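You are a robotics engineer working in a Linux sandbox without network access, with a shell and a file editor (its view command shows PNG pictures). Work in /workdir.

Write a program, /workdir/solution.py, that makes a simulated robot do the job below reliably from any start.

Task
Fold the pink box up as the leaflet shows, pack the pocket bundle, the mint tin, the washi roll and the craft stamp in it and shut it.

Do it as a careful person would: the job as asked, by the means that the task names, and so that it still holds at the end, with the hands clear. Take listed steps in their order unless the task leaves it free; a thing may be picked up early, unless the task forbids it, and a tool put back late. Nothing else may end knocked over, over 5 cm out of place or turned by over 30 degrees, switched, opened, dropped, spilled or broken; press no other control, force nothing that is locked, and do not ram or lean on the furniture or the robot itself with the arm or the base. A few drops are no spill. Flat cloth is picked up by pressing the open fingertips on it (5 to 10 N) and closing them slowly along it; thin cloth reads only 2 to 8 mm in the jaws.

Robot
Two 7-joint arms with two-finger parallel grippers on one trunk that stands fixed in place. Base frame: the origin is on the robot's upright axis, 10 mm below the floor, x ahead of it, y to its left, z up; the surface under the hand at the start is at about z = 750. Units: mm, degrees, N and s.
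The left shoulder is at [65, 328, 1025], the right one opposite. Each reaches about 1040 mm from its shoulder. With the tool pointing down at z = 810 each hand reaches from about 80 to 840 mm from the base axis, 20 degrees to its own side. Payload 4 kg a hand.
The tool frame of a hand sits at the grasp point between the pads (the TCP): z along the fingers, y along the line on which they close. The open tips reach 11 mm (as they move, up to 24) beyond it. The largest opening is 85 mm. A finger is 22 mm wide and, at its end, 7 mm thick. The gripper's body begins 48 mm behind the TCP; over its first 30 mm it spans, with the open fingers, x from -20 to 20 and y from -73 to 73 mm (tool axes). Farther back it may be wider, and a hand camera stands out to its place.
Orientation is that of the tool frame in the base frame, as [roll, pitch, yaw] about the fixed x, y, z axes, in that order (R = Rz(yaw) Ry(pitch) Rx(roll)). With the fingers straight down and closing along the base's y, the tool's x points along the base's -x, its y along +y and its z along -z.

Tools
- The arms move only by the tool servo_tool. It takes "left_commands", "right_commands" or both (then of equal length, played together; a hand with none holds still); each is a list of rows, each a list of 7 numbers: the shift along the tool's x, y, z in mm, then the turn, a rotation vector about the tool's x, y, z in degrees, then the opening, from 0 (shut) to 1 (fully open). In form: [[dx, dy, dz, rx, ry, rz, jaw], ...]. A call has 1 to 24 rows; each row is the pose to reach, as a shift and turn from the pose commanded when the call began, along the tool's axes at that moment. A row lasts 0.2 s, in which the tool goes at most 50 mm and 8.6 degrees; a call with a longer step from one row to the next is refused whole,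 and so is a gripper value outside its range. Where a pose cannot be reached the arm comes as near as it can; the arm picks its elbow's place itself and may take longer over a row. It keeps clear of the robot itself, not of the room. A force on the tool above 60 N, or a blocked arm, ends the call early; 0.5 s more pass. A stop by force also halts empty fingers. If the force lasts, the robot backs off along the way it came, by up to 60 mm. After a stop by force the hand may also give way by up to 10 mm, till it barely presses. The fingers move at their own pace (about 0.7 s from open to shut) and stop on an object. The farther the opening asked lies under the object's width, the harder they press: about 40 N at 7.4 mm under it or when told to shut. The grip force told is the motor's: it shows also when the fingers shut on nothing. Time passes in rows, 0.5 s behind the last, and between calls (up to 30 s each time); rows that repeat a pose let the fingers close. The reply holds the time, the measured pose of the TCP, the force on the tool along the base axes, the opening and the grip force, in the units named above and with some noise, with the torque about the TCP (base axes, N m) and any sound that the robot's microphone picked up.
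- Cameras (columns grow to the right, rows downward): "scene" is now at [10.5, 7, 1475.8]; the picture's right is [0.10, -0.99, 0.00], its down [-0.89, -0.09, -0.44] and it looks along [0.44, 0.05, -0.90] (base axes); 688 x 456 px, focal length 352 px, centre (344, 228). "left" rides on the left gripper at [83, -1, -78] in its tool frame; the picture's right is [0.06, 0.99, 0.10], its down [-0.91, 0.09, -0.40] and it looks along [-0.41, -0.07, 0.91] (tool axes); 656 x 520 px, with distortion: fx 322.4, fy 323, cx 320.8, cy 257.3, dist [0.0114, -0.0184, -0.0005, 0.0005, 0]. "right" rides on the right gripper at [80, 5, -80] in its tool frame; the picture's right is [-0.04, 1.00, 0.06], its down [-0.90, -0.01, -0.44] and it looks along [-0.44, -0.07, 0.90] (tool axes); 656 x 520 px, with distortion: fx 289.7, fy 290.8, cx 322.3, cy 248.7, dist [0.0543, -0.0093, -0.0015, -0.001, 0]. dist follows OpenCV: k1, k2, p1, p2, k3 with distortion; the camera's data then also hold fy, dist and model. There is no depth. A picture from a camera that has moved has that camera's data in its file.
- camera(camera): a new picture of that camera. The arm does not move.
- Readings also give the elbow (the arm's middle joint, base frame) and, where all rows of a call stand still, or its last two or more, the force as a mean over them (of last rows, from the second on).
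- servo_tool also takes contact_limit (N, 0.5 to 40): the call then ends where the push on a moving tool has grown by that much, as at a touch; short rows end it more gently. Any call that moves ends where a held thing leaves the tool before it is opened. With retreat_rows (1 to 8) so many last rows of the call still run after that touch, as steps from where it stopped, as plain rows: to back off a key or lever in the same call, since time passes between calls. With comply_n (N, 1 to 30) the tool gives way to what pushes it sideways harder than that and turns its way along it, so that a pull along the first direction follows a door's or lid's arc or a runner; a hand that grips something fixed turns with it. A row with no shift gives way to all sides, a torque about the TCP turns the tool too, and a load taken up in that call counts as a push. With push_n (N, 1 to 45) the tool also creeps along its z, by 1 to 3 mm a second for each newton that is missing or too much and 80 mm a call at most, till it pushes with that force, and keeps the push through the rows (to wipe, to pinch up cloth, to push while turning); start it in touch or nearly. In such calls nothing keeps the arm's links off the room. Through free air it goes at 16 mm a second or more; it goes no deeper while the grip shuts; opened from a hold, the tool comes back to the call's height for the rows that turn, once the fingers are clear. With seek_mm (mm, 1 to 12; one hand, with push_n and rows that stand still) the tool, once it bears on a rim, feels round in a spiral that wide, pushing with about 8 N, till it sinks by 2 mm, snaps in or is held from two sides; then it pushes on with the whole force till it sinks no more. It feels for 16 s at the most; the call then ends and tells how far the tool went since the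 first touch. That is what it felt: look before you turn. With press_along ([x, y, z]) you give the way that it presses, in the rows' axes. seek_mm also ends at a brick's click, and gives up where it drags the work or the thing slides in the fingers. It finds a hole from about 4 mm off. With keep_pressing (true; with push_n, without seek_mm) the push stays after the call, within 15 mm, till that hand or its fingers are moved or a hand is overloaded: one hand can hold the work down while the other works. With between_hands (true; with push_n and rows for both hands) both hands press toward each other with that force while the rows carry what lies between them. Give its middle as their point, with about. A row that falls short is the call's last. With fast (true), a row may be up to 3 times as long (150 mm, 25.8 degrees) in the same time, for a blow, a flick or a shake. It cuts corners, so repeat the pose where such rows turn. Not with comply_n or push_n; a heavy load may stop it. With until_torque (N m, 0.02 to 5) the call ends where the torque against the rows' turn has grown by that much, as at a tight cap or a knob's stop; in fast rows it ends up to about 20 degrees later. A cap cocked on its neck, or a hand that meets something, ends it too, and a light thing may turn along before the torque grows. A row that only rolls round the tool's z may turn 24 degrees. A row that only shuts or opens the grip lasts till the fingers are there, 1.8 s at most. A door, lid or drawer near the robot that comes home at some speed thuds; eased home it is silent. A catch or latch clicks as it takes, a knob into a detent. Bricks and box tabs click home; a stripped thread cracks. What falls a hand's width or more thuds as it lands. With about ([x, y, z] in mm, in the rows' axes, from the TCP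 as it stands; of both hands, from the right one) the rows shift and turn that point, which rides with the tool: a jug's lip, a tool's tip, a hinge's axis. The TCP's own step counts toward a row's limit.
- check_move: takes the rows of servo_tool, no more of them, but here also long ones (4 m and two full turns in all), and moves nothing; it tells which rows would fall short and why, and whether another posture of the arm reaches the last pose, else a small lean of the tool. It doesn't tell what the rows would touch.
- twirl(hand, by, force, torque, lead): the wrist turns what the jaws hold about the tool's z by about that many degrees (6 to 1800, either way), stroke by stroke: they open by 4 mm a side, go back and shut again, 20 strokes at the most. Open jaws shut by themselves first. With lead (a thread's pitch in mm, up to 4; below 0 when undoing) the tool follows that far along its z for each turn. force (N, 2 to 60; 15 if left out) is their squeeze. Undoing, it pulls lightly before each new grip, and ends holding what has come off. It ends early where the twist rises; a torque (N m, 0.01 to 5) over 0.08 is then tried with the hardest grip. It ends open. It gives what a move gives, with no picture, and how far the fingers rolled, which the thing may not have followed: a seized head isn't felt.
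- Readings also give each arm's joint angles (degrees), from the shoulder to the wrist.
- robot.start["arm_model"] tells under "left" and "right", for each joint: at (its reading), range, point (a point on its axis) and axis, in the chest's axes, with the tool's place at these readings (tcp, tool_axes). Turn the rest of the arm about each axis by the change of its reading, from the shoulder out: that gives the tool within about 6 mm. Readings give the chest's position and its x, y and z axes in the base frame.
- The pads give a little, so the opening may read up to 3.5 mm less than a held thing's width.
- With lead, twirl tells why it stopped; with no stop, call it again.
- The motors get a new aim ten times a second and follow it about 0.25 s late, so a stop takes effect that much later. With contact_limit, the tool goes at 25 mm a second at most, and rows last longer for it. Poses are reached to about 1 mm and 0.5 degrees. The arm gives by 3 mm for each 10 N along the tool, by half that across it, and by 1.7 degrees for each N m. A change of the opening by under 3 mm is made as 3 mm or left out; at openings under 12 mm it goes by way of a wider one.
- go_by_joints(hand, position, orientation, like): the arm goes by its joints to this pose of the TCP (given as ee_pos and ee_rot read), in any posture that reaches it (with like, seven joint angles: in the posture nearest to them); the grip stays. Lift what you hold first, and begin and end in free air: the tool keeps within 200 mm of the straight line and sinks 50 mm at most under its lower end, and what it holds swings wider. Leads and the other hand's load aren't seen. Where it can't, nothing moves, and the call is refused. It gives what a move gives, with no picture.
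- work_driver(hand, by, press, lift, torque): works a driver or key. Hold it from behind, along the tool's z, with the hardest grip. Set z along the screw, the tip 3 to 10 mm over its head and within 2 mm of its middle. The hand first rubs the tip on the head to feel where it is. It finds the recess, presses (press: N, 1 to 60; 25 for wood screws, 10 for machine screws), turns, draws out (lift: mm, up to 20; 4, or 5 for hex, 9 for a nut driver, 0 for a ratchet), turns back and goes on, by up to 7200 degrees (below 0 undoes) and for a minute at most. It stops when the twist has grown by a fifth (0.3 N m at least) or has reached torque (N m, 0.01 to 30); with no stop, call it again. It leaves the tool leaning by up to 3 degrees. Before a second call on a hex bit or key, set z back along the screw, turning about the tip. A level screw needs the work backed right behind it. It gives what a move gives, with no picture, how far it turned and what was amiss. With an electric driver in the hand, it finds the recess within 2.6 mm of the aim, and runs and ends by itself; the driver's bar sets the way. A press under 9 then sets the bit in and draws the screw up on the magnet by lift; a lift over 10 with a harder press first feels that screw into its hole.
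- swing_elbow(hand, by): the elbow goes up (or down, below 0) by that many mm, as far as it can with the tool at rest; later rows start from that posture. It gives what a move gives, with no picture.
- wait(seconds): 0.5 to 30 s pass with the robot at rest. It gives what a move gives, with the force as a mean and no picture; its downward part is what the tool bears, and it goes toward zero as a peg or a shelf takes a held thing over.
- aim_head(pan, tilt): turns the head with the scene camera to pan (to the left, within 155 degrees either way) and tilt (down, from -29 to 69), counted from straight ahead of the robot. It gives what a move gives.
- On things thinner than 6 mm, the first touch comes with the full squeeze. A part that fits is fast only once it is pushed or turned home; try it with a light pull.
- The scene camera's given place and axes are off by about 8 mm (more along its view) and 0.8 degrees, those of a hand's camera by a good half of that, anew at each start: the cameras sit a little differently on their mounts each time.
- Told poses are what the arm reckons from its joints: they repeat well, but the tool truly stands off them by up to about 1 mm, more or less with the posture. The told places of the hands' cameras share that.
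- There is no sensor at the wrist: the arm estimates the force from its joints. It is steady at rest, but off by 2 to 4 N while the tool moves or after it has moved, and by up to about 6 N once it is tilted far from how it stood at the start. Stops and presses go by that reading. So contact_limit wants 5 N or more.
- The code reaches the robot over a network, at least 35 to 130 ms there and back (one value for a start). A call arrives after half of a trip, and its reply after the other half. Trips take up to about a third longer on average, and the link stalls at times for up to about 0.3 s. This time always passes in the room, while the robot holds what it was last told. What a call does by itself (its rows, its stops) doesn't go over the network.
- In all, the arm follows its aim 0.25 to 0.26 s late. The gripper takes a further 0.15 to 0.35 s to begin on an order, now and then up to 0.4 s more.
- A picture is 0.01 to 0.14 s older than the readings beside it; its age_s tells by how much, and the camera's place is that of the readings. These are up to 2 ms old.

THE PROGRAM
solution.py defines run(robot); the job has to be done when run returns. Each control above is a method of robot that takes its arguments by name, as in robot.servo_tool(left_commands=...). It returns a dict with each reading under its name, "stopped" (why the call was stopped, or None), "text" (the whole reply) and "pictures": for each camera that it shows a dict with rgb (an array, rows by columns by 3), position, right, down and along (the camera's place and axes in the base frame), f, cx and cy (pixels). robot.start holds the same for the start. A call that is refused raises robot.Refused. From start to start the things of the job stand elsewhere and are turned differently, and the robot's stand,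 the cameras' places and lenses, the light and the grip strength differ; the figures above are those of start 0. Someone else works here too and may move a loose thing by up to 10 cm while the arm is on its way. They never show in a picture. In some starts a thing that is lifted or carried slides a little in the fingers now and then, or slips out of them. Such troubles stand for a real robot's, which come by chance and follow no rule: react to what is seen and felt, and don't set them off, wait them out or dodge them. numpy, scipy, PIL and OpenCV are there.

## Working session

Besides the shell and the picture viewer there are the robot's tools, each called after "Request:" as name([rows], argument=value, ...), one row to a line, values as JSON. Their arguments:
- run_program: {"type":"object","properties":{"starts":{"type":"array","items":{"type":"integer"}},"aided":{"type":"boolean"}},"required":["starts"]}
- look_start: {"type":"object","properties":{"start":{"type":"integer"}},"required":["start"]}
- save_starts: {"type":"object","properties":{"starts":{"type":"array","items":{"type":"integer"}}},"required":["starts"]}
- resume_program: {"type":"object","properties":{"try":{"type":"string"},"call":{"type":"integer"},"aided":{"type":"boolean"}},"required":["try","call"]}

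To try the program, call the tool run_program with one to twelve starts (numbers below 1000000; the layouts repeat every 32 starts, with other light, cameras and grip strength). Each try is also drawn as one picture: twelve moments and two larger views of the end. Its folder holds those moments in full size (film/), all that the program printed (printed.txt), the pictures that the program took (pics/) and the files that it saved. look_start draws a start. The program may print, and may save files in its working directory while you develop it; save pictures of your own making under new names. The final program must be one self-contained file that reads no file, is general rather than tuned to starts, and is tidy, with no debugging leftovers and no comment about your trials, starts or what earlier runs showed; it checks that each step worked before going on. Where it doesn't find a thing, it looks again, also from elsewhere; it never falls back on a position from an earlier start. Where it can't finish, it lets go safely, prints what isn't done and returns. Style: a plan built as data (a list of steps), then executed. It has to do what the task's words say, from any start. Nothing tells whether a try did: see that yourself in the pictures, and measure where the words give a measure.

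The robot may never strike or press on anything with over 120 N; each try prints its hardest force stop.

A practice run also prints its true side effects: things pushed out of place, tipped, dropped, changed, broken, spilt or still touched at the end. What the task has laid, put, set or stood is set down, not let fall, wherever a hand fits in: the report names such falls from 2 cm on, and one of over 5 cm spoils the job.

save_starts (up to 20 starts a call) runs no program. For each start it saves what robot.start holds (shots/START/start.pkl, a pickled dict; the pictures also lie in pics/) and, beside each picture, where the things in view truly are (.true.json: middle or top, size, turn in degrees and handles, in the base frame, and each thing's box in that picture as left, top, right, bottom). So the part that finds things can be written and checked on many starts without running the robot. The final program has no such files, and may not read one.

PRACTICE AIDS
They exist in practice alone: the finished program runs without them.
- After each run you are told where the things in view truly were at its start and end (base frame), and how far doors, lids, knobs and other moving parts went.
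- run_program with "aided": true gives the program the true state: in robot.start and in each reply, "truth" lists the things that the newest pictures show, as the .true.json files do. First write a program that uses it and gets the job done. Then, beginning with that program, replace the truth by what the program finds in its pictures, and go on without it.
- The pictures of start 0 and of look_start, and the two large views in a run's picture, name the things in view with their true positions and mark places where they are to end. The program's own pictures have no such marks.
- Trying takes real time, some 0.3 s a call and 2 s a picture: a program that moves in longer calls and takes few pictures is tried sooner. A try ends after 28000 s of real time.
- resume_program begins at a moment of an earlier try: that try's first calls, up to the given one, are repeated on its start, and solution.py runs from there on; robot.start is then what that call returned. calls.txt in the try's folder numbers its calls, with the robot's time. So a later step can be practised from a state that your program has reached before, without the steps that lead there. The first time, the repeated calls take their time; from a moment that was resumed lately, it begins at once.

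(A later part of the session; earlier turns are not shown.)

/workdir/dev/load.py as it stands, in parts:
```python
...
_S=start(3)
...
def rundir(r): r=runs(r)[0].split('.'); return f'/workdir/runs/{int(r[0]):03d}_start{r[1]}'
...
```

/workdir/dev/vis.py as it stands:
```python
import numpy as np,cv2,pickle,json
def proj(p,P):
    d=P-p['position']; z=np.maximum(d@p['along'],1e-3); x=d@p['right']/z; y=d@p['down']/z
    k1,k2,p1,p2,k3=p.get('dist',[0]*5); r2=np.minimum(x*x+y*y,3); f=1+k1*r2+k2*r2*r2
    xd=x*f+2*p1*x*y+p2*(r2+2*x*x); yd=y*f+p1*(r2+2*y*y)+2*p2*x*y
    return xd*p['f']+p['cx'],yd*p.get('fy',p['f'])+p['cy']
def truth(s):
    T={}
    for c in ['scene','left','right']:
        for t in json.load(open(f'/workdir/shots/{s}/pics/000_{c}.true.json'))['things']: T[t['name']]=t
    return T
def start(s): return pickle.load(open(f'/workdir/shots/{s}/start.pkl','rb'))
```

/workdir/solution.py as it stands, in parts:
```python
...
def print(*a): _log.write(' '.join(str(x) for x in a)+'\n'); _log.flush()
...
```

```bash
cd /workdir && ls runs/072_start149; grep -h "NOTE.*reach" runs/072_start149/log.txt runs/072_start152/log.txt | cut -c1-220; dev/L 72.149 23 | sed -n '/3D #509/,$p' | cut -c1-130 | head -40; dev/L 72.151 22 | sed -n '/3D #436/,$p' | cut -c1-130 | head -20; echo; for f in $(grep -l "^pack the.*held thing" runs/0[5-7]*/log.txt); do echo $f; grep -v '^    \.\|^  look\|^  thing\|NOTE' $f | grep -A4 "^pack the.*held thing" | grep -v "^== " | cut -c1-70; done
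```

```text
calls.txt
film
film.png
log.txt
pics
printed.txt
rec.pkl
solution.py
  #528 NOTE left hand out of reach, approached as far as the arm can: row 9 (row 9: joint 6, 7 at its end (1 is at the shoulder); short by 4.0 mm and 2.0 degrees)
  #542 NOTE left hand out of reach, approached as far as the arm can: row 13 (row 13: joint 6, 7 at its end (1 is at the shoulder); short by 2.0 mm and 4.0 degrees)
  #381 NOTE left hand out of reach, approached as far as the arm can: row 12 (row 12: joint 6, 7 at its end (1 is at the shoulder); short by 2.0 mm and 4.0 degrees)
3D #509 stamp s51 [-41,91,14] tilt90/90 e[0,1,-1] 9s
TRUE craft stamp [-41,91,15] yaw -7 tilt 90
  grip cost 36 w49 gap64 pitch0 fits0 [-40,101,11] y [1.00,-0.09,0.00]
    .510 l[-39.3,100.8,68.1] F[-0,1,0] g64.0/0 
    .511 l[-39.0,101.0,11.4] F[0,1,0] g64.0/0 
    .512 l[-39.1,100.9,12.8] F[-0,2,-1] g49.9/25  stamp[-40,91,18]-7/tilt90
    .513 l[14.7,141.9,85.7] F[-0,1,-2] g49.9/25  stamp[10,150,82]-152/tilt45
    .514 l[21.1,153.2,85.0] F[-0,0,-2] g49.9/26  stamp[22,163,81]-181/tilt40
    .515 l[20.0,152.2,84.7] F[1,2,-1] g49.9/25 
  look #517 t=1042 [406,-84,745]2.1 s0.99 e[-0.4,0.4,-0.4,0.1] 
    .518 l[20.0,152.3,84.6] F[0,2,-2] g49.9/26  stamp[21,162,81]-181/tilt40
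    .519 l[20.9,152.2,23.0] F[-1,2,0] g49.9/25  stamp[22,162,19]-181/tilt41
    .520 l[21.2,152.3,23.7] F[-1,2,-1] g57.9/0  stamp[21,172,11]-180
    .521 l[22.2,190.3,57.5] F[-0,2,-0] g57.9/0 
    .522 l[-39.1,152.3,115.5] F[-1,1,0] 
  thing #523 at [21,152] bundle 0.47[-24,3] stamp 0.70[-1,0]
TRUE craft stamp [21,172,11] yaw -180 tilt 0
  grip cost 3 w29 gap49 pitch0 fits1 [21,172,7] y [0.03,-1.00,0.00]
    .524 l[21.2,172.1,63.8] F[-0,0,0] g49.6/0 
    .526 l[21.0,172.4,8.1] F[-1,0,2] g49.6/0 
    .527 l[21.2,172.2,8.5] F[-0,2,-0] g28.0/23  stamp[21,172,14]-178
  #528 NOTE left hand out of reach, approached as far as the arm can: row 9 (row 9: joint 6, 7 at its end (1 is at the shoulder); 
    .528 l[8.4,109.8,73.7] F[-0,-0,0] g28.0/22  stamp[9,110,79]-165/tilt1
pack craft stamp an arm fell short of its aim
    .529 r[-33.6,-285.1,323.1] F[-1,0,0] 
    .530 l[20.8,173.6,26.6] F[-0,1,1] g28.0/23  stamp[20,173,32]-177
    .531 l[20.5,172.9,6.6] F[1,0,0] g28.0/23  stamp[20,172,12]-177
    .532 l[20.5,172.9,7.7] F[1,0,1] g38.1/0 
    .533 l[20.7,172.9,129.8] F[-0,1,-0] g38.1/0 
    .534 l[-52.3,110.0,114.0] F[-0,2,-0] 
  thing #535 at [8,110] tin 0.81[-3,-3] bundle 0.47[-21,1] stamp 0.71[-1,-1]
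    .536 l[-40.2,171.9,114.7] F[1,0,-1] 
  thing #537 at [20,171] stamp 0.71[-1,1]
    .538 l[20.0,173.9,114.7] F[-0,0,0] 
    .540 l[19.9,173.8,114.8] F[0,0,0] 
  #542 NOTE left hand out of reach, approached as far as the arm can: row 13 (row 13: joint 6, 7 at its end (1 is at the shoulder)
    .542 l[19.6,175.3,114.2] F[-0,0,1] 
TRUE craft stamp [20,172,11] yaw -177 tilt 0
pack craft stamp an arm fell short of its aim
    .543 r[-32.5,-285.3,323.3] F[-0,1,0] 
3D #436 roll s99 [32,39,30] tilt0/0 e[-0,-0,-1] 14s
TRUE washi roll [32,39,31] yaw 49 tilt 0
  grip cost 23 w47 gap56 pitch16 fits1 [32,39,27] y [0.90,-0.44,0.00]
    .437 l[22.9,24.6,81.0] F[0,0,2] g56.3/0 
    .438 l[29.9,38.8,26.6] F[1,1,0] g56.3/0 
    .439 l[29.9,39.4,28.0] F[1,1,0] g46.1/21  roll[31,40,33]49
    .440 l[29.9,-38.3,72.3] F[0,0,0] g46.1/20  roll[29,-38,77]75/tilt11
    .441 l[28.9,-37.8,72.3] F[1,0,0] g46.1/20 
  look #443 t=854 [455,-133,741]0.3 s0.96 e[0.3,-0.1,-0.4,0.3] 
    .444 l[29.8,-37.4,72.5] F[1,0,0] g46.1/20 
    .445 l[28.9,-37.5,12.8] F[0,-1,2] g46.1/20  roll[29,-37,18]75/tilt11
    .446 l[26.7,-37.0,12.5] F[0,-0,2] g54.5/0  roll[30,-38,13]76
    .447 l[20.5,-42.2,32.8] F[-2,-0,1] g54.5/0 
  #448 NOTE left hand out of reach, approached as far as the arm can: row 3 (row 3: the arm would meet the other arm; short by 31.
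    .448 l[18.4,-41.8,84.4] F[1,1,1] g54.5/0 
TRUE washi roll [30,-38,13] yaw 75 tilt 0
pack washi roll an arm fell short of its aim
    .449 l[18.0,-42.3,86.2] F[1,1,1] g64.4/0 
  #450 NOTE left hand out of reach, approached as far as the arm can: row 2 (row 2: the arm would meet the other arm; short by 42.
    .450 l[18.0,-42.5,86.9] F[1,0,1] g64.4/0 

runs/060_start10/log.txt
pack the craft stamp: a move was stopped (stopped in row 8 (left hand)
done: pack the craft stamp
shut the lid: the box isn't seen
runs/062_start5/log.txt
pack the mint tin: a move was stopped (stopped in row 10 (left hand): 
done: pack the mint tin
done: pack the washi roll
runs/071_start130/log.txt
pack the craft stamp: a move was stopped (stopped in row 7 (left hand)
3D #414 stamp s63 [111,283,10] tilt0/0 e[-1,2,-1] 33s
  grip cost 1 w27 gap47 pitch0 fits1 [111,283,7] y [0.79,-0.61,0.00]
done: pack the craft stamp
runs/071_start147/log.txt
pack the pocket bundle: a move was stopped (stopped in row 17 (left ha
3D #362 bundle s47 [14,44,31] tilt74/90 e[1,7,3] 15s
  grip cost 42 w63 gap80 pitch0 fits0 [12,34,29] y [0.98,-0.20,-0.07]
3D #384 bundle s43 [-79,184,10] tilt0/127 e[2,18,-15] 37s
--
pack the craft stamp: a move was stopped (stopped in row 13 (left hand
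3D #457 stamp none
3D #483 stamp s33 [-25,97,14] tilt90/90 e[-1,-0,-1] 17s
  grip cost 34 w50 gap66 pitch-8 fits0 [-25,97,12] y [0.99,-0.11,0.00]
```

```bash
cd /workdir && grep -l swing_elbow dev/* runs/*/solution.py 2>/dev/null | head -3; sed -n 446,450p runs/072_start151/calls.txt | cut -c1-200; cat > /tmp/a.py <<'E'
exec(open('/workdir/dev/load.py').read())
print(_S['arm_model']['left']['range'])
for r in ('72.151','72.149','72.152','71.132','71.135'):
    D=pickle.load(open(rundir(r)+'/rec.pkl','rb'))
    for k in (4,8,12,16,18,20,21,22,23,24):
        s=pickle.loads(D['states'][k]); print(r,k,np.round(s['reading']['left_joint angles']),np.round(s['reading']['left_elbow']),'  R',np.round(s['reading']['right_joint angles']),np.round(s['reading']['right_elbow']))
E
python3 /tmp/a.py
```

```text
446 860.9 s servo_tool
447 862.2 s servo_tool
448 863.6 s servo_tool
449 865.6 s servo_tool
450 866.5 s servo_tool
[[-175.0, 175.0], [-126.0, 126.0], [-175.0, 175.0], [2.0, 145.0], [-175.0, 175.0], [-117.0, 117.0], [-175.0, 175.0]]
72.151 4 [-55.   4. -51.  95.   3.  82.   4.] [  67.  354. 1445.]   R [-6.  1.  2. 96. -0. 82.  8.] [  69. -336. 1445.]
72.151 8 [ 22.  62. -45.  84.  44.  34. -76.] [ 403.  196. 1229.]   R [  1.  27.   5. 112.  -4.  41.   5.] [ 251. -331. 1400.]
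72.151 12 [ 15.  57. -65.  78.  51.  77.  10.] [ 399.  248. 1260.]   R [-22.  42. -17. 120. -28.  25.  34.] [ 315. -440. 1341.]
72.151 16 [-42.   3. -36.  95.   2.  82.   6.] [  68.  346. 1445.]   R [22.  1. 30. 97. -0. 82.  8.] [  71. -332. 1445.]
72.151 18 [ 36.  67. -36.  62.  27.  37. -65.] [ 375.  106. 1191.]   R [ 21.  35.  51. 111. -35.  51. -42.] [ 291. -248. 1367.]
72.151 20 [-72.   8. -71.  95.   7.  83.  -0.] [  66.  380. 1443.]   R [23.  1. 31. 97. -1. 82.  8.] [  73. -331. 1445.]
72.151 21 [ 30.  51. -45.  73.  36.  70. -76.] [ 345.  174. 1293.]   R [23.  1. 31. 97. -1. 82.  8.] [  74. -331. 1445.]
72.151 22 [ 32.  48. -47.  80.  36.  68. -83.] [ 328.  172. 1308.]   R [23.  1. 31. 96. -1. 82.  8.] [  75. -330. 1445.]
72.151 23 [  55.   67.  -16.   33.   31.   91. -157.] [ 285.   14. 1188.]   R [23.  1. 31. 96. -1. 82.  8.] [  75. -330. 1445.]
72.151 24 [  55.   68.  -16.   33.   31.   91. -157.] [ 285.   14. 1188.]   R [23.  1. 31. 96. -1. 82.  8.] [  75. -330. 1445.]
72.149 4 [-6.  1.  2. 96. -0. 82.  8.] [  69.  336. 1445.]   R [-24.   2. -17.  96.   0.  82.   7.] [  67. -339. 1445.]
72.149 8 [ 27.  51. -26.  96.  13.  21. -54.] [ 350.  186. 1294.]   R [ -6.  26. -14. 114.  10.  41. -14.] [ 241. -353. 1404.]
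72.149 12 [ 15.  42. -46.  90.  33.  62.  20.] [ 330.  264. 1341.]   R [-24.  43. -30. 123.  -6.  18.   7.] [ 316. -451. 1336.]
72.149 16 [-4.  1.  4. 96.  0. 82.  7.] [  70.  336. 1445.]   R [11.  1. 19. 97. -0. 82.  8.] [  71. -334. 1445.]
72.149 18 [ 42.  56. -19.  81.  -0.  23. -51.] [ 322.  103. 1263.]   R [ 22.  26.  40. 120. -25.  42. -55.] [ 236. -266. 1402.]
72.149 20 [ 2.  1. 10. 96. -0. 82.  8.] [  71.  335. 1445.]   R [16.  1. 24. 97. -1. 82.  8.] [  73. -332. 1445.]
72.149 21 [ 51.  36.  -1.  88.   1.  57. -53.] [ 219.  145. 1368.]   R [16.  2. 24. 97. -1. 82.  8.] [  74. -332. 1445.]
72.149 22 [ 57.  32.  -1.  96.   1.  53. -60.] [ 185.  148. 1383.]   R [16.  2. 24. 97. -1. 82.  8.] [  76. -332. 1445.]
72.149 23 [ 56.  41.   3.  77.  -2.  62. -55.] [ 219.  104. 1342.]   R [16.  2. 24. 97. -1. 82.  8.] [  77. -331. 1445.]
72.149 24 [-11.   2.  -4. 100.   0.  78.   8.] [  74.  338. 1445.]   R [16.  2. 24. 96. -1. 82.  8.] [  75. -332. 1445.]
72.152 4 [-28.   2. -21.  96.   1.  82.   6.] [  69.  341. 1445.]   R [-20.   2. -13.  96.   1.  82.   6.] [  70. -340. 1445.]
72.152 8 [ 27.  54. -35.  92.  32.  26. -74.] [ 366.  183. 1274.]   R [ -8.  25. -11. 114.   7.  42.  -6.] [ 236. -360. 1406.]
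72.152 12 [ 15.  50. -60.  85.  44.  71.   8.] [ 370.  258. 1301.]   R [-27.  41. -26. 122. -12.  22.  19.] [ 304. -460. 1342.]
72.152 16 [-23.   2. -16.  96.   0.  82.   7.] [  71.  341. 1445.]   R [ 7.  1. 15. 97. -0. 82.  8.] [  71. -334. 1445.]
72.152 18 [ 40.  60. -27.  75.  18.  27. -66.] [ 343.  103. 1239.]   R [ 16.  26.  38. 117. -23.  44. -51.] [ 246. -282. 1399.]
72.152 20 [-18.   2. -11.  96.   0.  82.   7.] [  70.  339. 1445.]   R [14.  1. 22. 97. -1. 82.  8.] [  73. -333. 1445.]
72.152 21 [  51.   42.    6.   74.   -4.   64. -153.] [ 242.  112. 1335.]   R [14.  2. 22. 97. -1. 82.  9.] [  74. -333. 1445.]
72.152 22 [ 49.  36. -18.  89.  12.  57. -73.] [ 226.  150. 1367.]   R [13.  2. 22. 98. -1. 81.  9.] [  76. -332. 1445.]
72.152 23 [  54.   40.   11.   80.   -8.   61. -150.] [ 223.  115. 1348.]   R [13.  2. 22. 98. -1. 81.  9.] [  76. -332. 1445.]
72.152 24 [  62.   42.   12.   75.   -9.   64. -156.] [ 200.   83. 1336.]   R [13.  2. 22. 98. -1. 80.  9.] [  78. -332. 1445.]
71.132 4 [-22.   2. -15.  96.   0.  83.   7.] [  70.  340. 1445.]   R [-24.   2. -17.  96.   1.  82.   7.] [  69. -340. 1445.]
71.132 8 [ 33.  56. -30.  87.  27.  25. -74.] [ 351.  145. 1266.]   R [-17.  27. -16. 114.  11.  41.  -3.] [ 238. -391. 1401.]
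71.132 12 [ 23.  49. -52.  81.  40.  69.   7.] [ 355.  216. 1303.]   R [-34.  44. -29. 121.  -4.  25.  18.] [ 296. -495. 1332.]
71.132 16 [-14.   2.  -7.  95.   0.  83.   7.] [  71.  338. 1445.]   R [-10.   2.  -3.  96.   0.  82.   7.] [  70. -337. 1445.]
71.132 18 [ 46.  64. -22.  64.   9.  32. -60.] [ 327.   66. 1215.]   R [ -1.  27.  23. 114. -15.  42. -55.] [ 252. -341. 1399.]
71.132 20 [-6.  2.  1. 96.  0. 83.  7.] [  71.  337. 1445.]   R [-4.  2.  3. 96.  0. 82.  7.] [  72. -336. 1445.]
71.132 21 [ 51.  44.  -8.  73.   6.  64. -62.] [ 248.  108. 1328.]   R [-4.  2.  3. 96.  0. 82.  7.] [  72. -336. 1445.]
71.132 22 [ 58.  40.  -6.  80.   5.  60. -68.] [ 209.  105. 1348.]   R [-4.  2.  3. 96.  0. 82.  7.] [  72. -336. 1445.]
71.132 23 [ 57.  51.  -2.  58.   1.  72. -62.] [ 242.   60. 1291.]   R [-4.  2.  3. 96.  0. 82.  7.] [  72. -336. 1445.]
71.132 24 [ 65.  46.   2.  68.  -2.  67. -66.] [ 195.   58. 1317.]   R [-4.  2.  3. 96.  0. 82.  7.] [  72. -336. 1445.]
71.135 4 [-1.  1.  6. 96. -0. 82.  8.] [  70.  336. 1445.]   R [-18.   2. -11.  95.   1.  83.   6.] [  72. -340. 1445.]
71.135 8 [ 22.  67. -18.  54.  -5.  52. -17.] [ 420.  190. 1192.]   R [  3.  45.  -6.  77.   5.  58. -18.] [ 359. -321. 1321.]
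71.135 12 [ 19.  60. -27.  45.  24.  79.  59.] [ 403.  217. 1241.]   R [-11.  54. -20.  89. -10.  35.  -1.] [ 391. -399. 1275.]
71.135 16 [-10.   1.  -2.  96.  -0.  82.   7.] [  67.  337. 1445.]   R [-4.  2.  3. 96. -0. 82.  8.] [  72. -336. 1445.]
71.135 18 [ 32.  73. -19.  40.  -5.  54. -25.] [ 406.  125. 1147.]   R [ 13.  42.  26.  88. -21.  55. -79.] [ 336. -272. 1337.]
71.135 20 [-10.   2.  -3.  96.   0.  82.   7.] [  70.  337. 1445.]   R [-3.  2.  4. 96. -0. 82.  8.] [  72. -336. 1445.]
71.135 21 [ 32.  55.  -6.  50.   5.  74. -29.] [ 354.  149. 1266.]   R [-3.  2.  4. 96. -0. 82.  8.] [  72. -336. 1445.]
71.135 22 [ 35.  46.  -5.  69.   4.  64. -32.] [ 312.  160. 1316.]   R [-3.  2.  4. 96. -0. 82.  8.] [  72. -336. 1445.]
71.135 23 [ 39.  60.   1.  40.  -1.  80. -30.] [ 346.  105. 1236.]   R [-3.  2.  4. 96. -0. 82.  8.] [  72. -336. 1445.]
71.135 24 [ 43.  50.   2.  61.  -1.  69. -33.] [ 300.  115. 1295.]   R [-3.  2.  4. 96. -0. 82.  8.] [  72. -336. 1445.]
```

```bash
cd /workdir && wc -l src/* && cat src/2_arms.py
```

```text
  143 src/1_model.py
  175 src/2_arms.py
  279 src/3_view.py
  311 src/4_table.py
  238 src/5_job.py
  328 src/6_fold.py
  216 src/7_pack.py
   43 src/8_plan.py
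 1733 total
# ---------------------------------------------------------------- the arms

HANDS = {'left': 1, 'right': -1}
OTHER = {'left': 'right', 'right': 'left'}
WIDEST = 85.0
FINGER = 11.0                 # half the width of a fingertip
HAND_LENGTH = 310.0           # from the wrist to the shut fingertips
ELBOW_UP = [0, 20, 0, 90, 0, 70, 0]

# A waypoint in the box frame: the middle between the fingertips, the hand's axes, the opening,
# the force to bear there, the longest row on the way and the least number of rows.
Way = namedtuple('Way', 'tip axes gap force stride rows', defaults=(None, None, None, (0, 0, 0), None, 1))


def tip_reach(gap):
    """How far the fingertips stand beyond the TCP at this opening."""
    return np.sqrt(57.5 ** 2 - (np.clip(gap, 0, WIDEST) / 2 - 5.7) ** 2) - 33.2


class Arms:
    """Moves the fingertips along waypoints, and bears forces through the give of the arms."""

    def __init__(self, robot, box):
        self.robot = robot
        self.box = box
        self.reading = robot.start
        self.model = robot.start['arm_model']
        self.aim = {hand: (*self.pose(hand), min(self.gap(hand), WIDEST)) for hand in HANDS}
        self.shoulders = {hand: self.joints(hand)[0][1] for hand in HANDS}
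        self.carrying = None          # the waypoint at which a held thing was picked up

    def pose(self, hand):
        axes = Rotation.from_euler('xyz', self.reading[hand + '_ee_rot'], degrees=True).as_matrix()
        return vec(*self.reading[hand + '_ee_pos']), axes

    def gap(self, hand):
        return self.reading[hand + '_finger_gap']

    def grips(self, hand):
        return self.gap(hand) > self.aim[hand][2] + 1.5

    def tip(self, hand):
        tcp, axes = self.pose(hand)
        return self.box.from_base(tcp + axes[:, 2] * tip_reach(self.gap(hand)))

    def force(self, hand):
        return vec(*self.reading[hand + '_force']) @ self.box.axes

    def joints(self, hand):
        """A point on each joint's axis and that axis, in the base frame."""
        model = self.model[hand]
        axes, shift = np.array(self.reading['chest axes']).T, vec(*self.reading['chest position'])
        points, directions = [], []
        for point, axis, at, now in zip(model['point'], model['axis'], model['at'],
                                        self.reading[hand + '_joint angles']):
            point, axis = vec(*point), unit(vec(*axis))
            points.append(axes @ point + shift)
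            directions.append(axes @ axis)
            bend = turn(axis * (now - at))
            shift, axes = shift + axes @ (point - bend @ point), axes @ bend
        return np.array(points), np.array(directions)

    def give(self, hand):
        """The matrix of how far the fingertips yield to a force (mm/N, base axes)."""
        points, directions = self.joints(hand)
        tcp, axes = self.pose(hand)
        along = axes[:, 2]
        jacobian = np.cross(directions, tcp + 24 * along - points).T / 1000
        in_joints = jacobian @ np.diag([1.1] * 4 + [1.5] * 3) @ jacobian.T
        return in_joints + 0.15 * np.eye(3) + 0.16 * np.outer(along, along)

    def stretch(self, hand, tip, axes):
        """The way from the shoulder to the wrist, in the box frame, with the hand at this pose."""
        return tip - HAND_LENGTH * axes[:, 2] - self.box.from_base(self.shoulders[hand])

    def within_reach(self, hand, tip, axes):
        """These axes, leant about the fingertips where the arm would be stretched or folded too far."""
        for _ in range(3):
            arm = self.stretch(hand, tip, axes)
            excess = norm(arm) - np.clip(norm(arm), 260, 722)
            axes = turn(np.degrees(np.cross(axes[:, 2], unit(arm)) * excess / HAND_LENGTH)) @ axes
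        return axes

    def rows(self, hand, ways, stride=45):
        give, frame = self.give(hand), self.box.axes
        tcp, axes, gap = self.aim[hand]
        rows = []
        for way in ways:
            way = way if isinstance(way, Way) else Way(way)
            next_tcp, next_axes = tcp, axes if way.axes is None else frame @ way.axes
            gap = gap if way.gap is None else way.gap
            if way.tip is not None:
                next_axes = frame @ self.within_reach(hand, way.tip, frame.T @ next_axes)
                next_tcp = self.box.to_base(way.tip) - next_axes[:, 2] * tip_reach(gap) + give @ frame @ way.force
            swing = turn_between(axes, next_axes)
            if norm(swing) > 90 and (axes @ turn(swing / 2))[0, 0] < -0.7:
                swing -= 360 * unit(swing)        # the wrist can't take the camera round behind
            count = int(np.ceil(max(way.rows, norm(next_tcp - tcp) / (way.stride or stride), norm(swing) / 8)))
            rows += [(tcp + (next_tcp - tcp) * k / count, axes @ turn(swing * k / count), gap)
                     for k in range(1, count + 1)]
            tcp, axes = next_tcp, next_axes
        return rows

    def play(self, rows, **options):
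        """Plays rows for one hand or both. Tells whether they ended early at a touch."""
        while any(rows.values()):
            count = min(24, max(map(len, rows.values())))
            commands = {}
            for hand, own in rows.items():
                tcp, axes, _ = self.aim[hand]
                part = (own + (own[-1:] or [self.aim[hand]]) * count)[:count]
                commands[hand + '_commands'] = [
                    vec(*(p - tcp) @ axes, *turn_between(axes, a), gap / WIDEST).tolist() for p, a, gap in part]
                self.aim[hand] = part[-1]
            self.reading = self.robot.servo_tool(**commands, **options)
            text, stopped = self.reading['text'], self.reading['stopped']
            if stopped and 'held thing left' in text and not self.carrying:
                # Card that slides between the jaws is no loss: both hands go on from that row.
                count = int(text.split('stopped in row ')[1].split()[0].strip(':')) - 1
                rows = {hand: rows.get(hand) or [self.aim[hand]] * (count + 1) for hand in HANDS}
                self.resync()
            elif stopped:
                self.resync()
                if 'contact_limit' in options and 'held thing left' not in text:
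                    return True
                raise Failed(f'a move was stopped ({stopped})')
            elif 'short' in text:
                self.resync(rows)
                raise Failed('an arm fell short of its aim')
            rows = {hand: own[count:] for hand, own in rows.items()}
        return False

    def resync(self, hands=HANDS):
        for hand in hands:
            self.aim[hand] = *self.pose(hand), self.aim[hand][2]

    def go(self, hand, *ways, stride=45, **options):
        return self.play({hand: self.rows(hand, ways, stride)}, **options)

    def go_both(self, left, right):
        self.play({'left': self.rows('left', left), 'right': self.rows('right', right)})

    def way_up(self, hand, height):
        """Takes the load off the hand, then rises straight to this height."""
        tip = self.tip(hand)
        return [Way(tip, stride=8), Way(vec(tip[0], tip[1], max(height, tip[2])))]

    def rise(self, hand, height=90):
        self.go(hand, *self.way_up(hand, height))

    def hop(self, hand, tip, axes=down(), height=90, gap=0):
        """Up, across at this height, and down to the place."""
        height = max(height, tip[2])
        self.go(hand, *self.way_up(hand, height), Way((tip[0], tip[1], height), axes, gap), Way(tip, stride=30))

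    def press(self, hand, force, seconds):
        """Bears a force on what is under the fingertips, and follows as that gives way."""
        for _ in range(seconds):
            self.go(hand, Way(self.tip(hand), force=force, rows=3))

    def wait(self, seconds):
        self.reading = self.robot.wait(seconds=seconds)

    def wound_up(self, hand):
        """Whether a joint of the wrist is at its end."""
        return any(abs(angle) > end - 5
                   for angle, (_, end) in zip(self.reading[hand + '_joint angles'][4:], self.model[hand]['range'][4:]))

    def unwind(self, hand, position):
        """Brings the arm to its elbow-up posture, with the fingers down and the camera ahead."""
        self.reading = self.robot.go_by_joints(hand=hand, position=list(position), orientation=[180, 0, 0],
                                               like=ELBOW_UP)
        self.resync([hand])
```

```bash
cd /workdir && cat src/7_pack.py src/8_plan.py
```

```text
# ---------------------------------------------------------------- packing

# Where each thing goes, with the yaw and tilt at which the fingers clear the walls and the things before it.
Slot = namedtuple('Slot', 'x y yaw tilt')
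SLOTS = {
    'pocket bundle': Slot(31, 18, 0, 11),
    'mint tin': Slot(-35, 17, 38, 11),
    'washi roll': Slot(31, -38, 90, -11),
    'craft stamp': Slot(-39, -38, 90, 11),
}
# The load is the thing's edge points along the hand's axes; it fits if it can go to its slot as it is held.
Grip = namedtuple('Grip', 'cost way width pitch load fits')
WALLS = Solid(vec(0, -2, 0), np.eye(3), vec(164, 148, 1000))
UNDER_LID = Solid(vec(0, -8, 0), np.eye(3), vec(140, 136, 94))


def grip_axes(yaw, pitch=0, tilt=0):
    """A hand pointing down: yawed, pitched about the jaws' line (camera up) and tilted along that line."""
    return turn(yaw * Z) @ down(0, 0, -tilt) @ turn(pitch * Y)


def in_box_frame(box, solid):
    return solid._replace(centre=box.from_base(solid.centre), axes=box.axes.T @ solid.axes)


def other_things(job, name):
    return [thing for other, thing in job.things.items() if other != name]


def room_before_leaflet(job, point):
    return norm((job.table.behind - point)[:, :2]).min(initial=np.inf)


def strain(job, tip, axes):
    """How far a pose of the left hand lies out of easy reach or too near the leaflet."""
    stretch = norm(job.arms.stretch('left', tip, axes))
    room = min(room_before_leaflet(job, job.box.to_base(tip + axes @ (ahead, 0, -100))) for ahead in (0, 83))
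    return max(0, stretch - 705, 285 - stretch) + 2 * max(0, 50 - room)


def look_down(job, name, place):
    """Holds the left camera over a place and notes the things that lie flat there."""
    above = job.box.from_base(place) * (1, 1, 0) + 115 * Z
    tip, axes = min(((above - turn(yaw * Z) @ (60 * X), down(yaw)) for yaw in (0, 30, -30, 60, -60, 90, -90)),
                    key=lambda pose: strain(job, *pose))
    job.arms.hop('left', tip, axes)
    things = see_things(job.view('left'), job.box, job.table, place)
    for other, thing in things.items():
        if other in job.unpacked or thing.support > 0.55 and distance_to(WALLS, job.box.from_base(thing.centre)) < 0:
            job.things[other] = thing
    return things.get(name)


def look_around(job, name, place):
    """Circles the left camera over a place and finds a thing there by its shape alone."""
    above, views = job.box.from_base(place) * (1, 1, 0) + 115 * Z, []
    for axes in map(down, (-115, -50, 40, 105)):
        if strain(job, above, axes) < 30:
            job.arms.hop('left', above, axes)
            views.append(job.view('left'))
    if len(views) < 2:
        return None
    return see_tumbled(views, job.box, job.table, KINDS[name], place, other_things(job, name))


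def likely_places(job, name):
    """Where it was last, what the head's camera spots, the box and the table beside it; and whether to look around."""
    if name in job.things:
        yield job.things[name].centre, True
        job.survey()
    spots = [point for _, point in sorted(job.spots, key=lambda spot: spot[0] != KINDS[name].cue)]
    beside = [vec(min(job.table.edge[0] + ahead, 740), *job.box.origin[1:]) + left * Y
              for ahead, left in ((120, 190), (300, 190), (120, 390), (300, 390), (340, 0))]
    beside = [place for place in beside if room_before_leaflet(job, place) > 150]
    for around, place in product((False, True), spots + [job.box.origin] + beside):
        yield place, around


def seek(job, name):
    for place, around in likely_places(job, name):
        thing = look_down(job, name, place)
        if thing and norm((thing.centre - place)[:2]) > 25:
            thing = look_down(job, name, thing.centre)
        if job.may_have_tumbled if thing else around:
            thing = look_around(job, name, thing.centre if thing else place) or thing
            job.may_have_tumbled = True
        if thing:
            job.things[name] = thing
            return in_box_frame(job.box, thing)
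    raise Failed(f"the {name} isn't seen")


def choose_grip(job, name, thing):
    """The grip that leaves the fingers the most room, across the thing's width where that goes."""
    others = [in_box_frame(job.box, other) for other in other_things(job, name)]
    side_of_walls = np.sign(distance_to(WALLS, thing.centre))
    grips = []
    for own in [turn(angle * Z) @ X for angle in range(0, 360, 10 if thing.round else 90)] + [Z, -Z]:
        line, width = thing.axes @ own, norm(own * thing.size)
        yaw, slope = yaw_of(np.cross(line, Z)), yaw_of((norm(line[:2]), line[2]))
        if abs(yaw) > 105 or abs(slope) > 38:
            continue
        fits = (abs(thing.axes[2]).max() > cos(12) and norm(thing.axes[2] * thing.size) < 34
                and (thing.round or abs(own[0]) < 0.5))
        for shift, pitch, askew in product((0,) if thing.round else (0, -10, 10), (0, -8, 8, 16, 24), (0, -10, 10)):
            axes = grip_axes(yaw, pitch, slope + askew)
            middle = thing.centre + turn(yaw * Z) @ (shift, 0, -2.5)
            tip = middle + abs(askew) / 4 * Z

            def flanks(height):
                """The outer sides of the fingers at this height above the table."""
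                up = max(0, height - tip[2])
                out = width / 2 + np.interp(up, (0, 8, 45), (7, 14, 32))
                return tip + np.array(list(product((-FINGER, 0, FINGER), (-out, out), [-up]))) @ axes.T

            room = min([(side_of_walls * distance_to(WALLS, flanks(RIM))).min() - 4]
                       + [distance_to(other, flanks(other.centre[2] + 7)).min() for other in others])
            cost = (2 * max(0, 10 - room) + 4 * max(0, 3 - room) + 2 * strain(job, tip + 60 * Z, axes) + abs(pitch) / 2
                    + abs(slope) + abs(askew) + abs(shift) / 2 + abs(yaw - SLOTS[name].yaw) / 30 + 30 * (not fits))
            grips.append(Grip(cost, Way(tip, axes, width + 2 * np.clip(room - 2, 4.5, 10)), width, pitch,
                              (edge_points(thing) - middle) @ grip_axes(yaw, pitch, slope), fits))
    return min(grips, key=lambda grip: grip.cost)


def pick_up(job, name, grip):
    """Tells whether the thing was still there and is now in the jaws."""
    arms, way = job.arms, grip.way
    arms.hop('left', way.tip - 56 * way.axes[:, 2], way.axes, gap=way.gap)
    seen_flat, job.may_have_tumbled = not job.may_have_tumbled, True
    if seen_flat and not still_there(job.view('left'), KINDS[name], job.things[name]):
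        return False
    if not arms.go('left', way, stride=5, contact_limit=8):
        arms.go('left', Way(way.tip, gap=grip.width - 7, rows=6))
        if arms.grips('left') and arms.gap('left') < grip.width + 6:
            arms.carrying = way._replace(gap=None)
            return True
        arms.go('left', way._replace(rows=5))
    arms.go('left', way.tip - 56 * way.axes[:, 2], stride=15)
    job.may_have_tumbled = seen_flat          # next time it is looked at in the other way
    return False


def carry_to(job, name, grip, spot, axes):
    """Carries the held thing low to the box, high over its wall, and down till it touches."""
    arms, load = job.arms, grip.load @ axes.T
    tip = spot - (*load.mean(0)[:2], load[:, 2].min())
    hang = max(-(grip.load @ hand[2]).min() for hand in (grip.way.axes, axes))
    start, low, high = grip.way.tip * (1, 1, 0), grip.way.tip[2] + 31, max(CROSSING, RIM + 9 + hang)
    beside = start * min(1, 135 / abs(start).max())
    try:
        arms.go('left', Way(start + low * Z, stride=12), beside + low * Z, beside + high * Z,
                Way((*tip[:2], high), axes), stride=25)
        job.hover('left', vec(*tip[:2], high), axes, gap=None)
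        arms.go('left', Way(tip + 8 * Z, stride=5), Way(tip - Z, stride=1.5), contact_limit=7)
    finally:
        job.things[name] = job.things[name]._replace(centre=job.box.to_base(arms.tip('left')))
    if not arms.grips('left'):
        raise Failed('it slipped out of the fingers')
    short = arms.tip('left')[2] - tip[2]
    if short > 24:
        raise Failed('something is in its way')
    arms.carrying = None
    arms.go('left', Way(arms.tip('left'), gap=arms.gap('left') + 8, rows=5))
    arms.go('left', arms.tip('left') - (22 if grip.fits else 50) * axes[:, 2], stride=6)
    job.may_have_tumbled = short > 7


def set_in_box(job, name, grip):
    slot = SLOTS[name]
    carry_to(job, name, grip, vec(slot.x, slot.y, CARD), grip_axes(slot.yaw, grip.pitch, slot.tilt))


def lay_flat(job, name, thing, grip):
    """Sets a tumbled thing on a clear spot beside the box, leaning so that it settles on a broad face."""
    taken = job.box.from_base([point for _, point in job.spots] + [job.box.origin]
                              + [other.centre for other in other_things(job, name)])
    spots = [vec(x, y, 0) for x, y in product(range(-100, 130, 20), range(160, 270, 20))
             if on_table(job.table, job.box.to_base((x - 60, y, 0)))]
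    axes, face = grip.way.axes, thing.axes[:, 2]
    balance = yaw_of((thing.size[2], thing.size[1]))
    lean = yaw_of((abs(face[2]), norm(face[:2]))) - balance + 14
    if lean > 0:
        axes = max((turn(by * unit(np.cross(face, Z))) @ axes for by in (-lean, lean)), key=lambda axes: axes[2, 0])
        axes = turn((90 - yaw_of(-axes[:, 2])) * Z) @ axes
    spot = max(spots, key=lambda spot: min(norm(taken - spot).min(), 100) - strain(job, spot + 60 * Z, axes)
               - norm(spot) / 20)
    carry_to(job, name, grip, spot, axes)


def in_the_way(thing, name):
    """Whether a thing lies in another's slot, or where the fingers go that bring that one."""
    slot, kind = SLOTS[name], KINDS[name]
    return any(distance_to(Solid(vec(slot.x, slot.y, 0), turn(slot.yaw * Z), *shape), edge_points(thing)).min() < 0
               for shape in ((kind.size + (8, 8, 200), kind.round), (vec(2 * FINGER + 4, kind.size[1] + 34, 200),)))


def pack(job, name):
    """Moves a thing till it is seen in the box, out of the way of the lid and of the things still to come."""
    to_come = [other for other in job.unpacked if other != name]
    for attempt in range(8):
        thing = seek(job, name)
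        in_slot = norm(thing.centre[:2] - SLOTS[name][:2]) < 8 + 2 * attempt and thing.centre[2] < 19
        leaves_room = in_slot or not any(in_the_way(thing, other) for other in to_come)
        if leaves_room and distance_to(UNDER_LID, edge_points(thing)).max() < 0:
            job.unpacked, job.may_have_tumbled = to_come, False
            return
        grip = choose_grip(job, name, thing)
        if not pick_up(job, name, grip):
            continue
        if grip.fits:
            set_in_box(job, name, grip)
        else:
            lay_flat(job, name, thing, grip)
    raise Failed(f"the {name} isn't in its place")

# ---------------------------------------------------------------- the plan

PLAN = [
    ('clear the view', park_arms),
    ('find the flat box', find_blank),
    ('lay it square', slide_blank, 'near'),
    ('check the cameras', calibrate_cameras),
    ('fold the near side up', fold_side, 'near'),
    ('make room behind', slide_blank, 'far'),
    ('fold the far side up', fold_side, 'far'),
    *[(f'fold the {side} {end} ear in', fold_ear, side, end) for end in ('back', 'front') for side in ('far', 'near')],
    ('raise the front wall', raise_front_wall),
    ('roll it over till its tabs catch', roll_wall_over),
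    ('draw the lid into reach', slide_tray, 'near'),
    ('fold the near wing up', fold_wing, 'near'),
    ('make room behind the lid', slide_tray, 'far'),
    ('fold the far wing up', fold_wing, 'far'),
    ('fold the flap up', fold_flap),
    ('raise the back wall', raise_back_wall),
    ('look for the things', Job.survey),
    *[(f'pack the {name}', pack, name) for name in KINDS],
    ('shut the lid', shut_lid),
]
TRIES = 3


def carry_out(job, plan):
    for index, (title, action, *details) in enumerate(plan):
        for _ in range(TRIES):
            try:
                action(job, *details)
                print('done:', title)
                break
            except (Failed, job.robot.Refused) as trouble:
                print(f'{title}: {trouble}')
                job.let_go()
        else:
            print('NOT DONE:', '; '.join(step[0] for step in plan[index:]))
            return


def run(robot):
    carry_out(Job(robot), PLAN)
```

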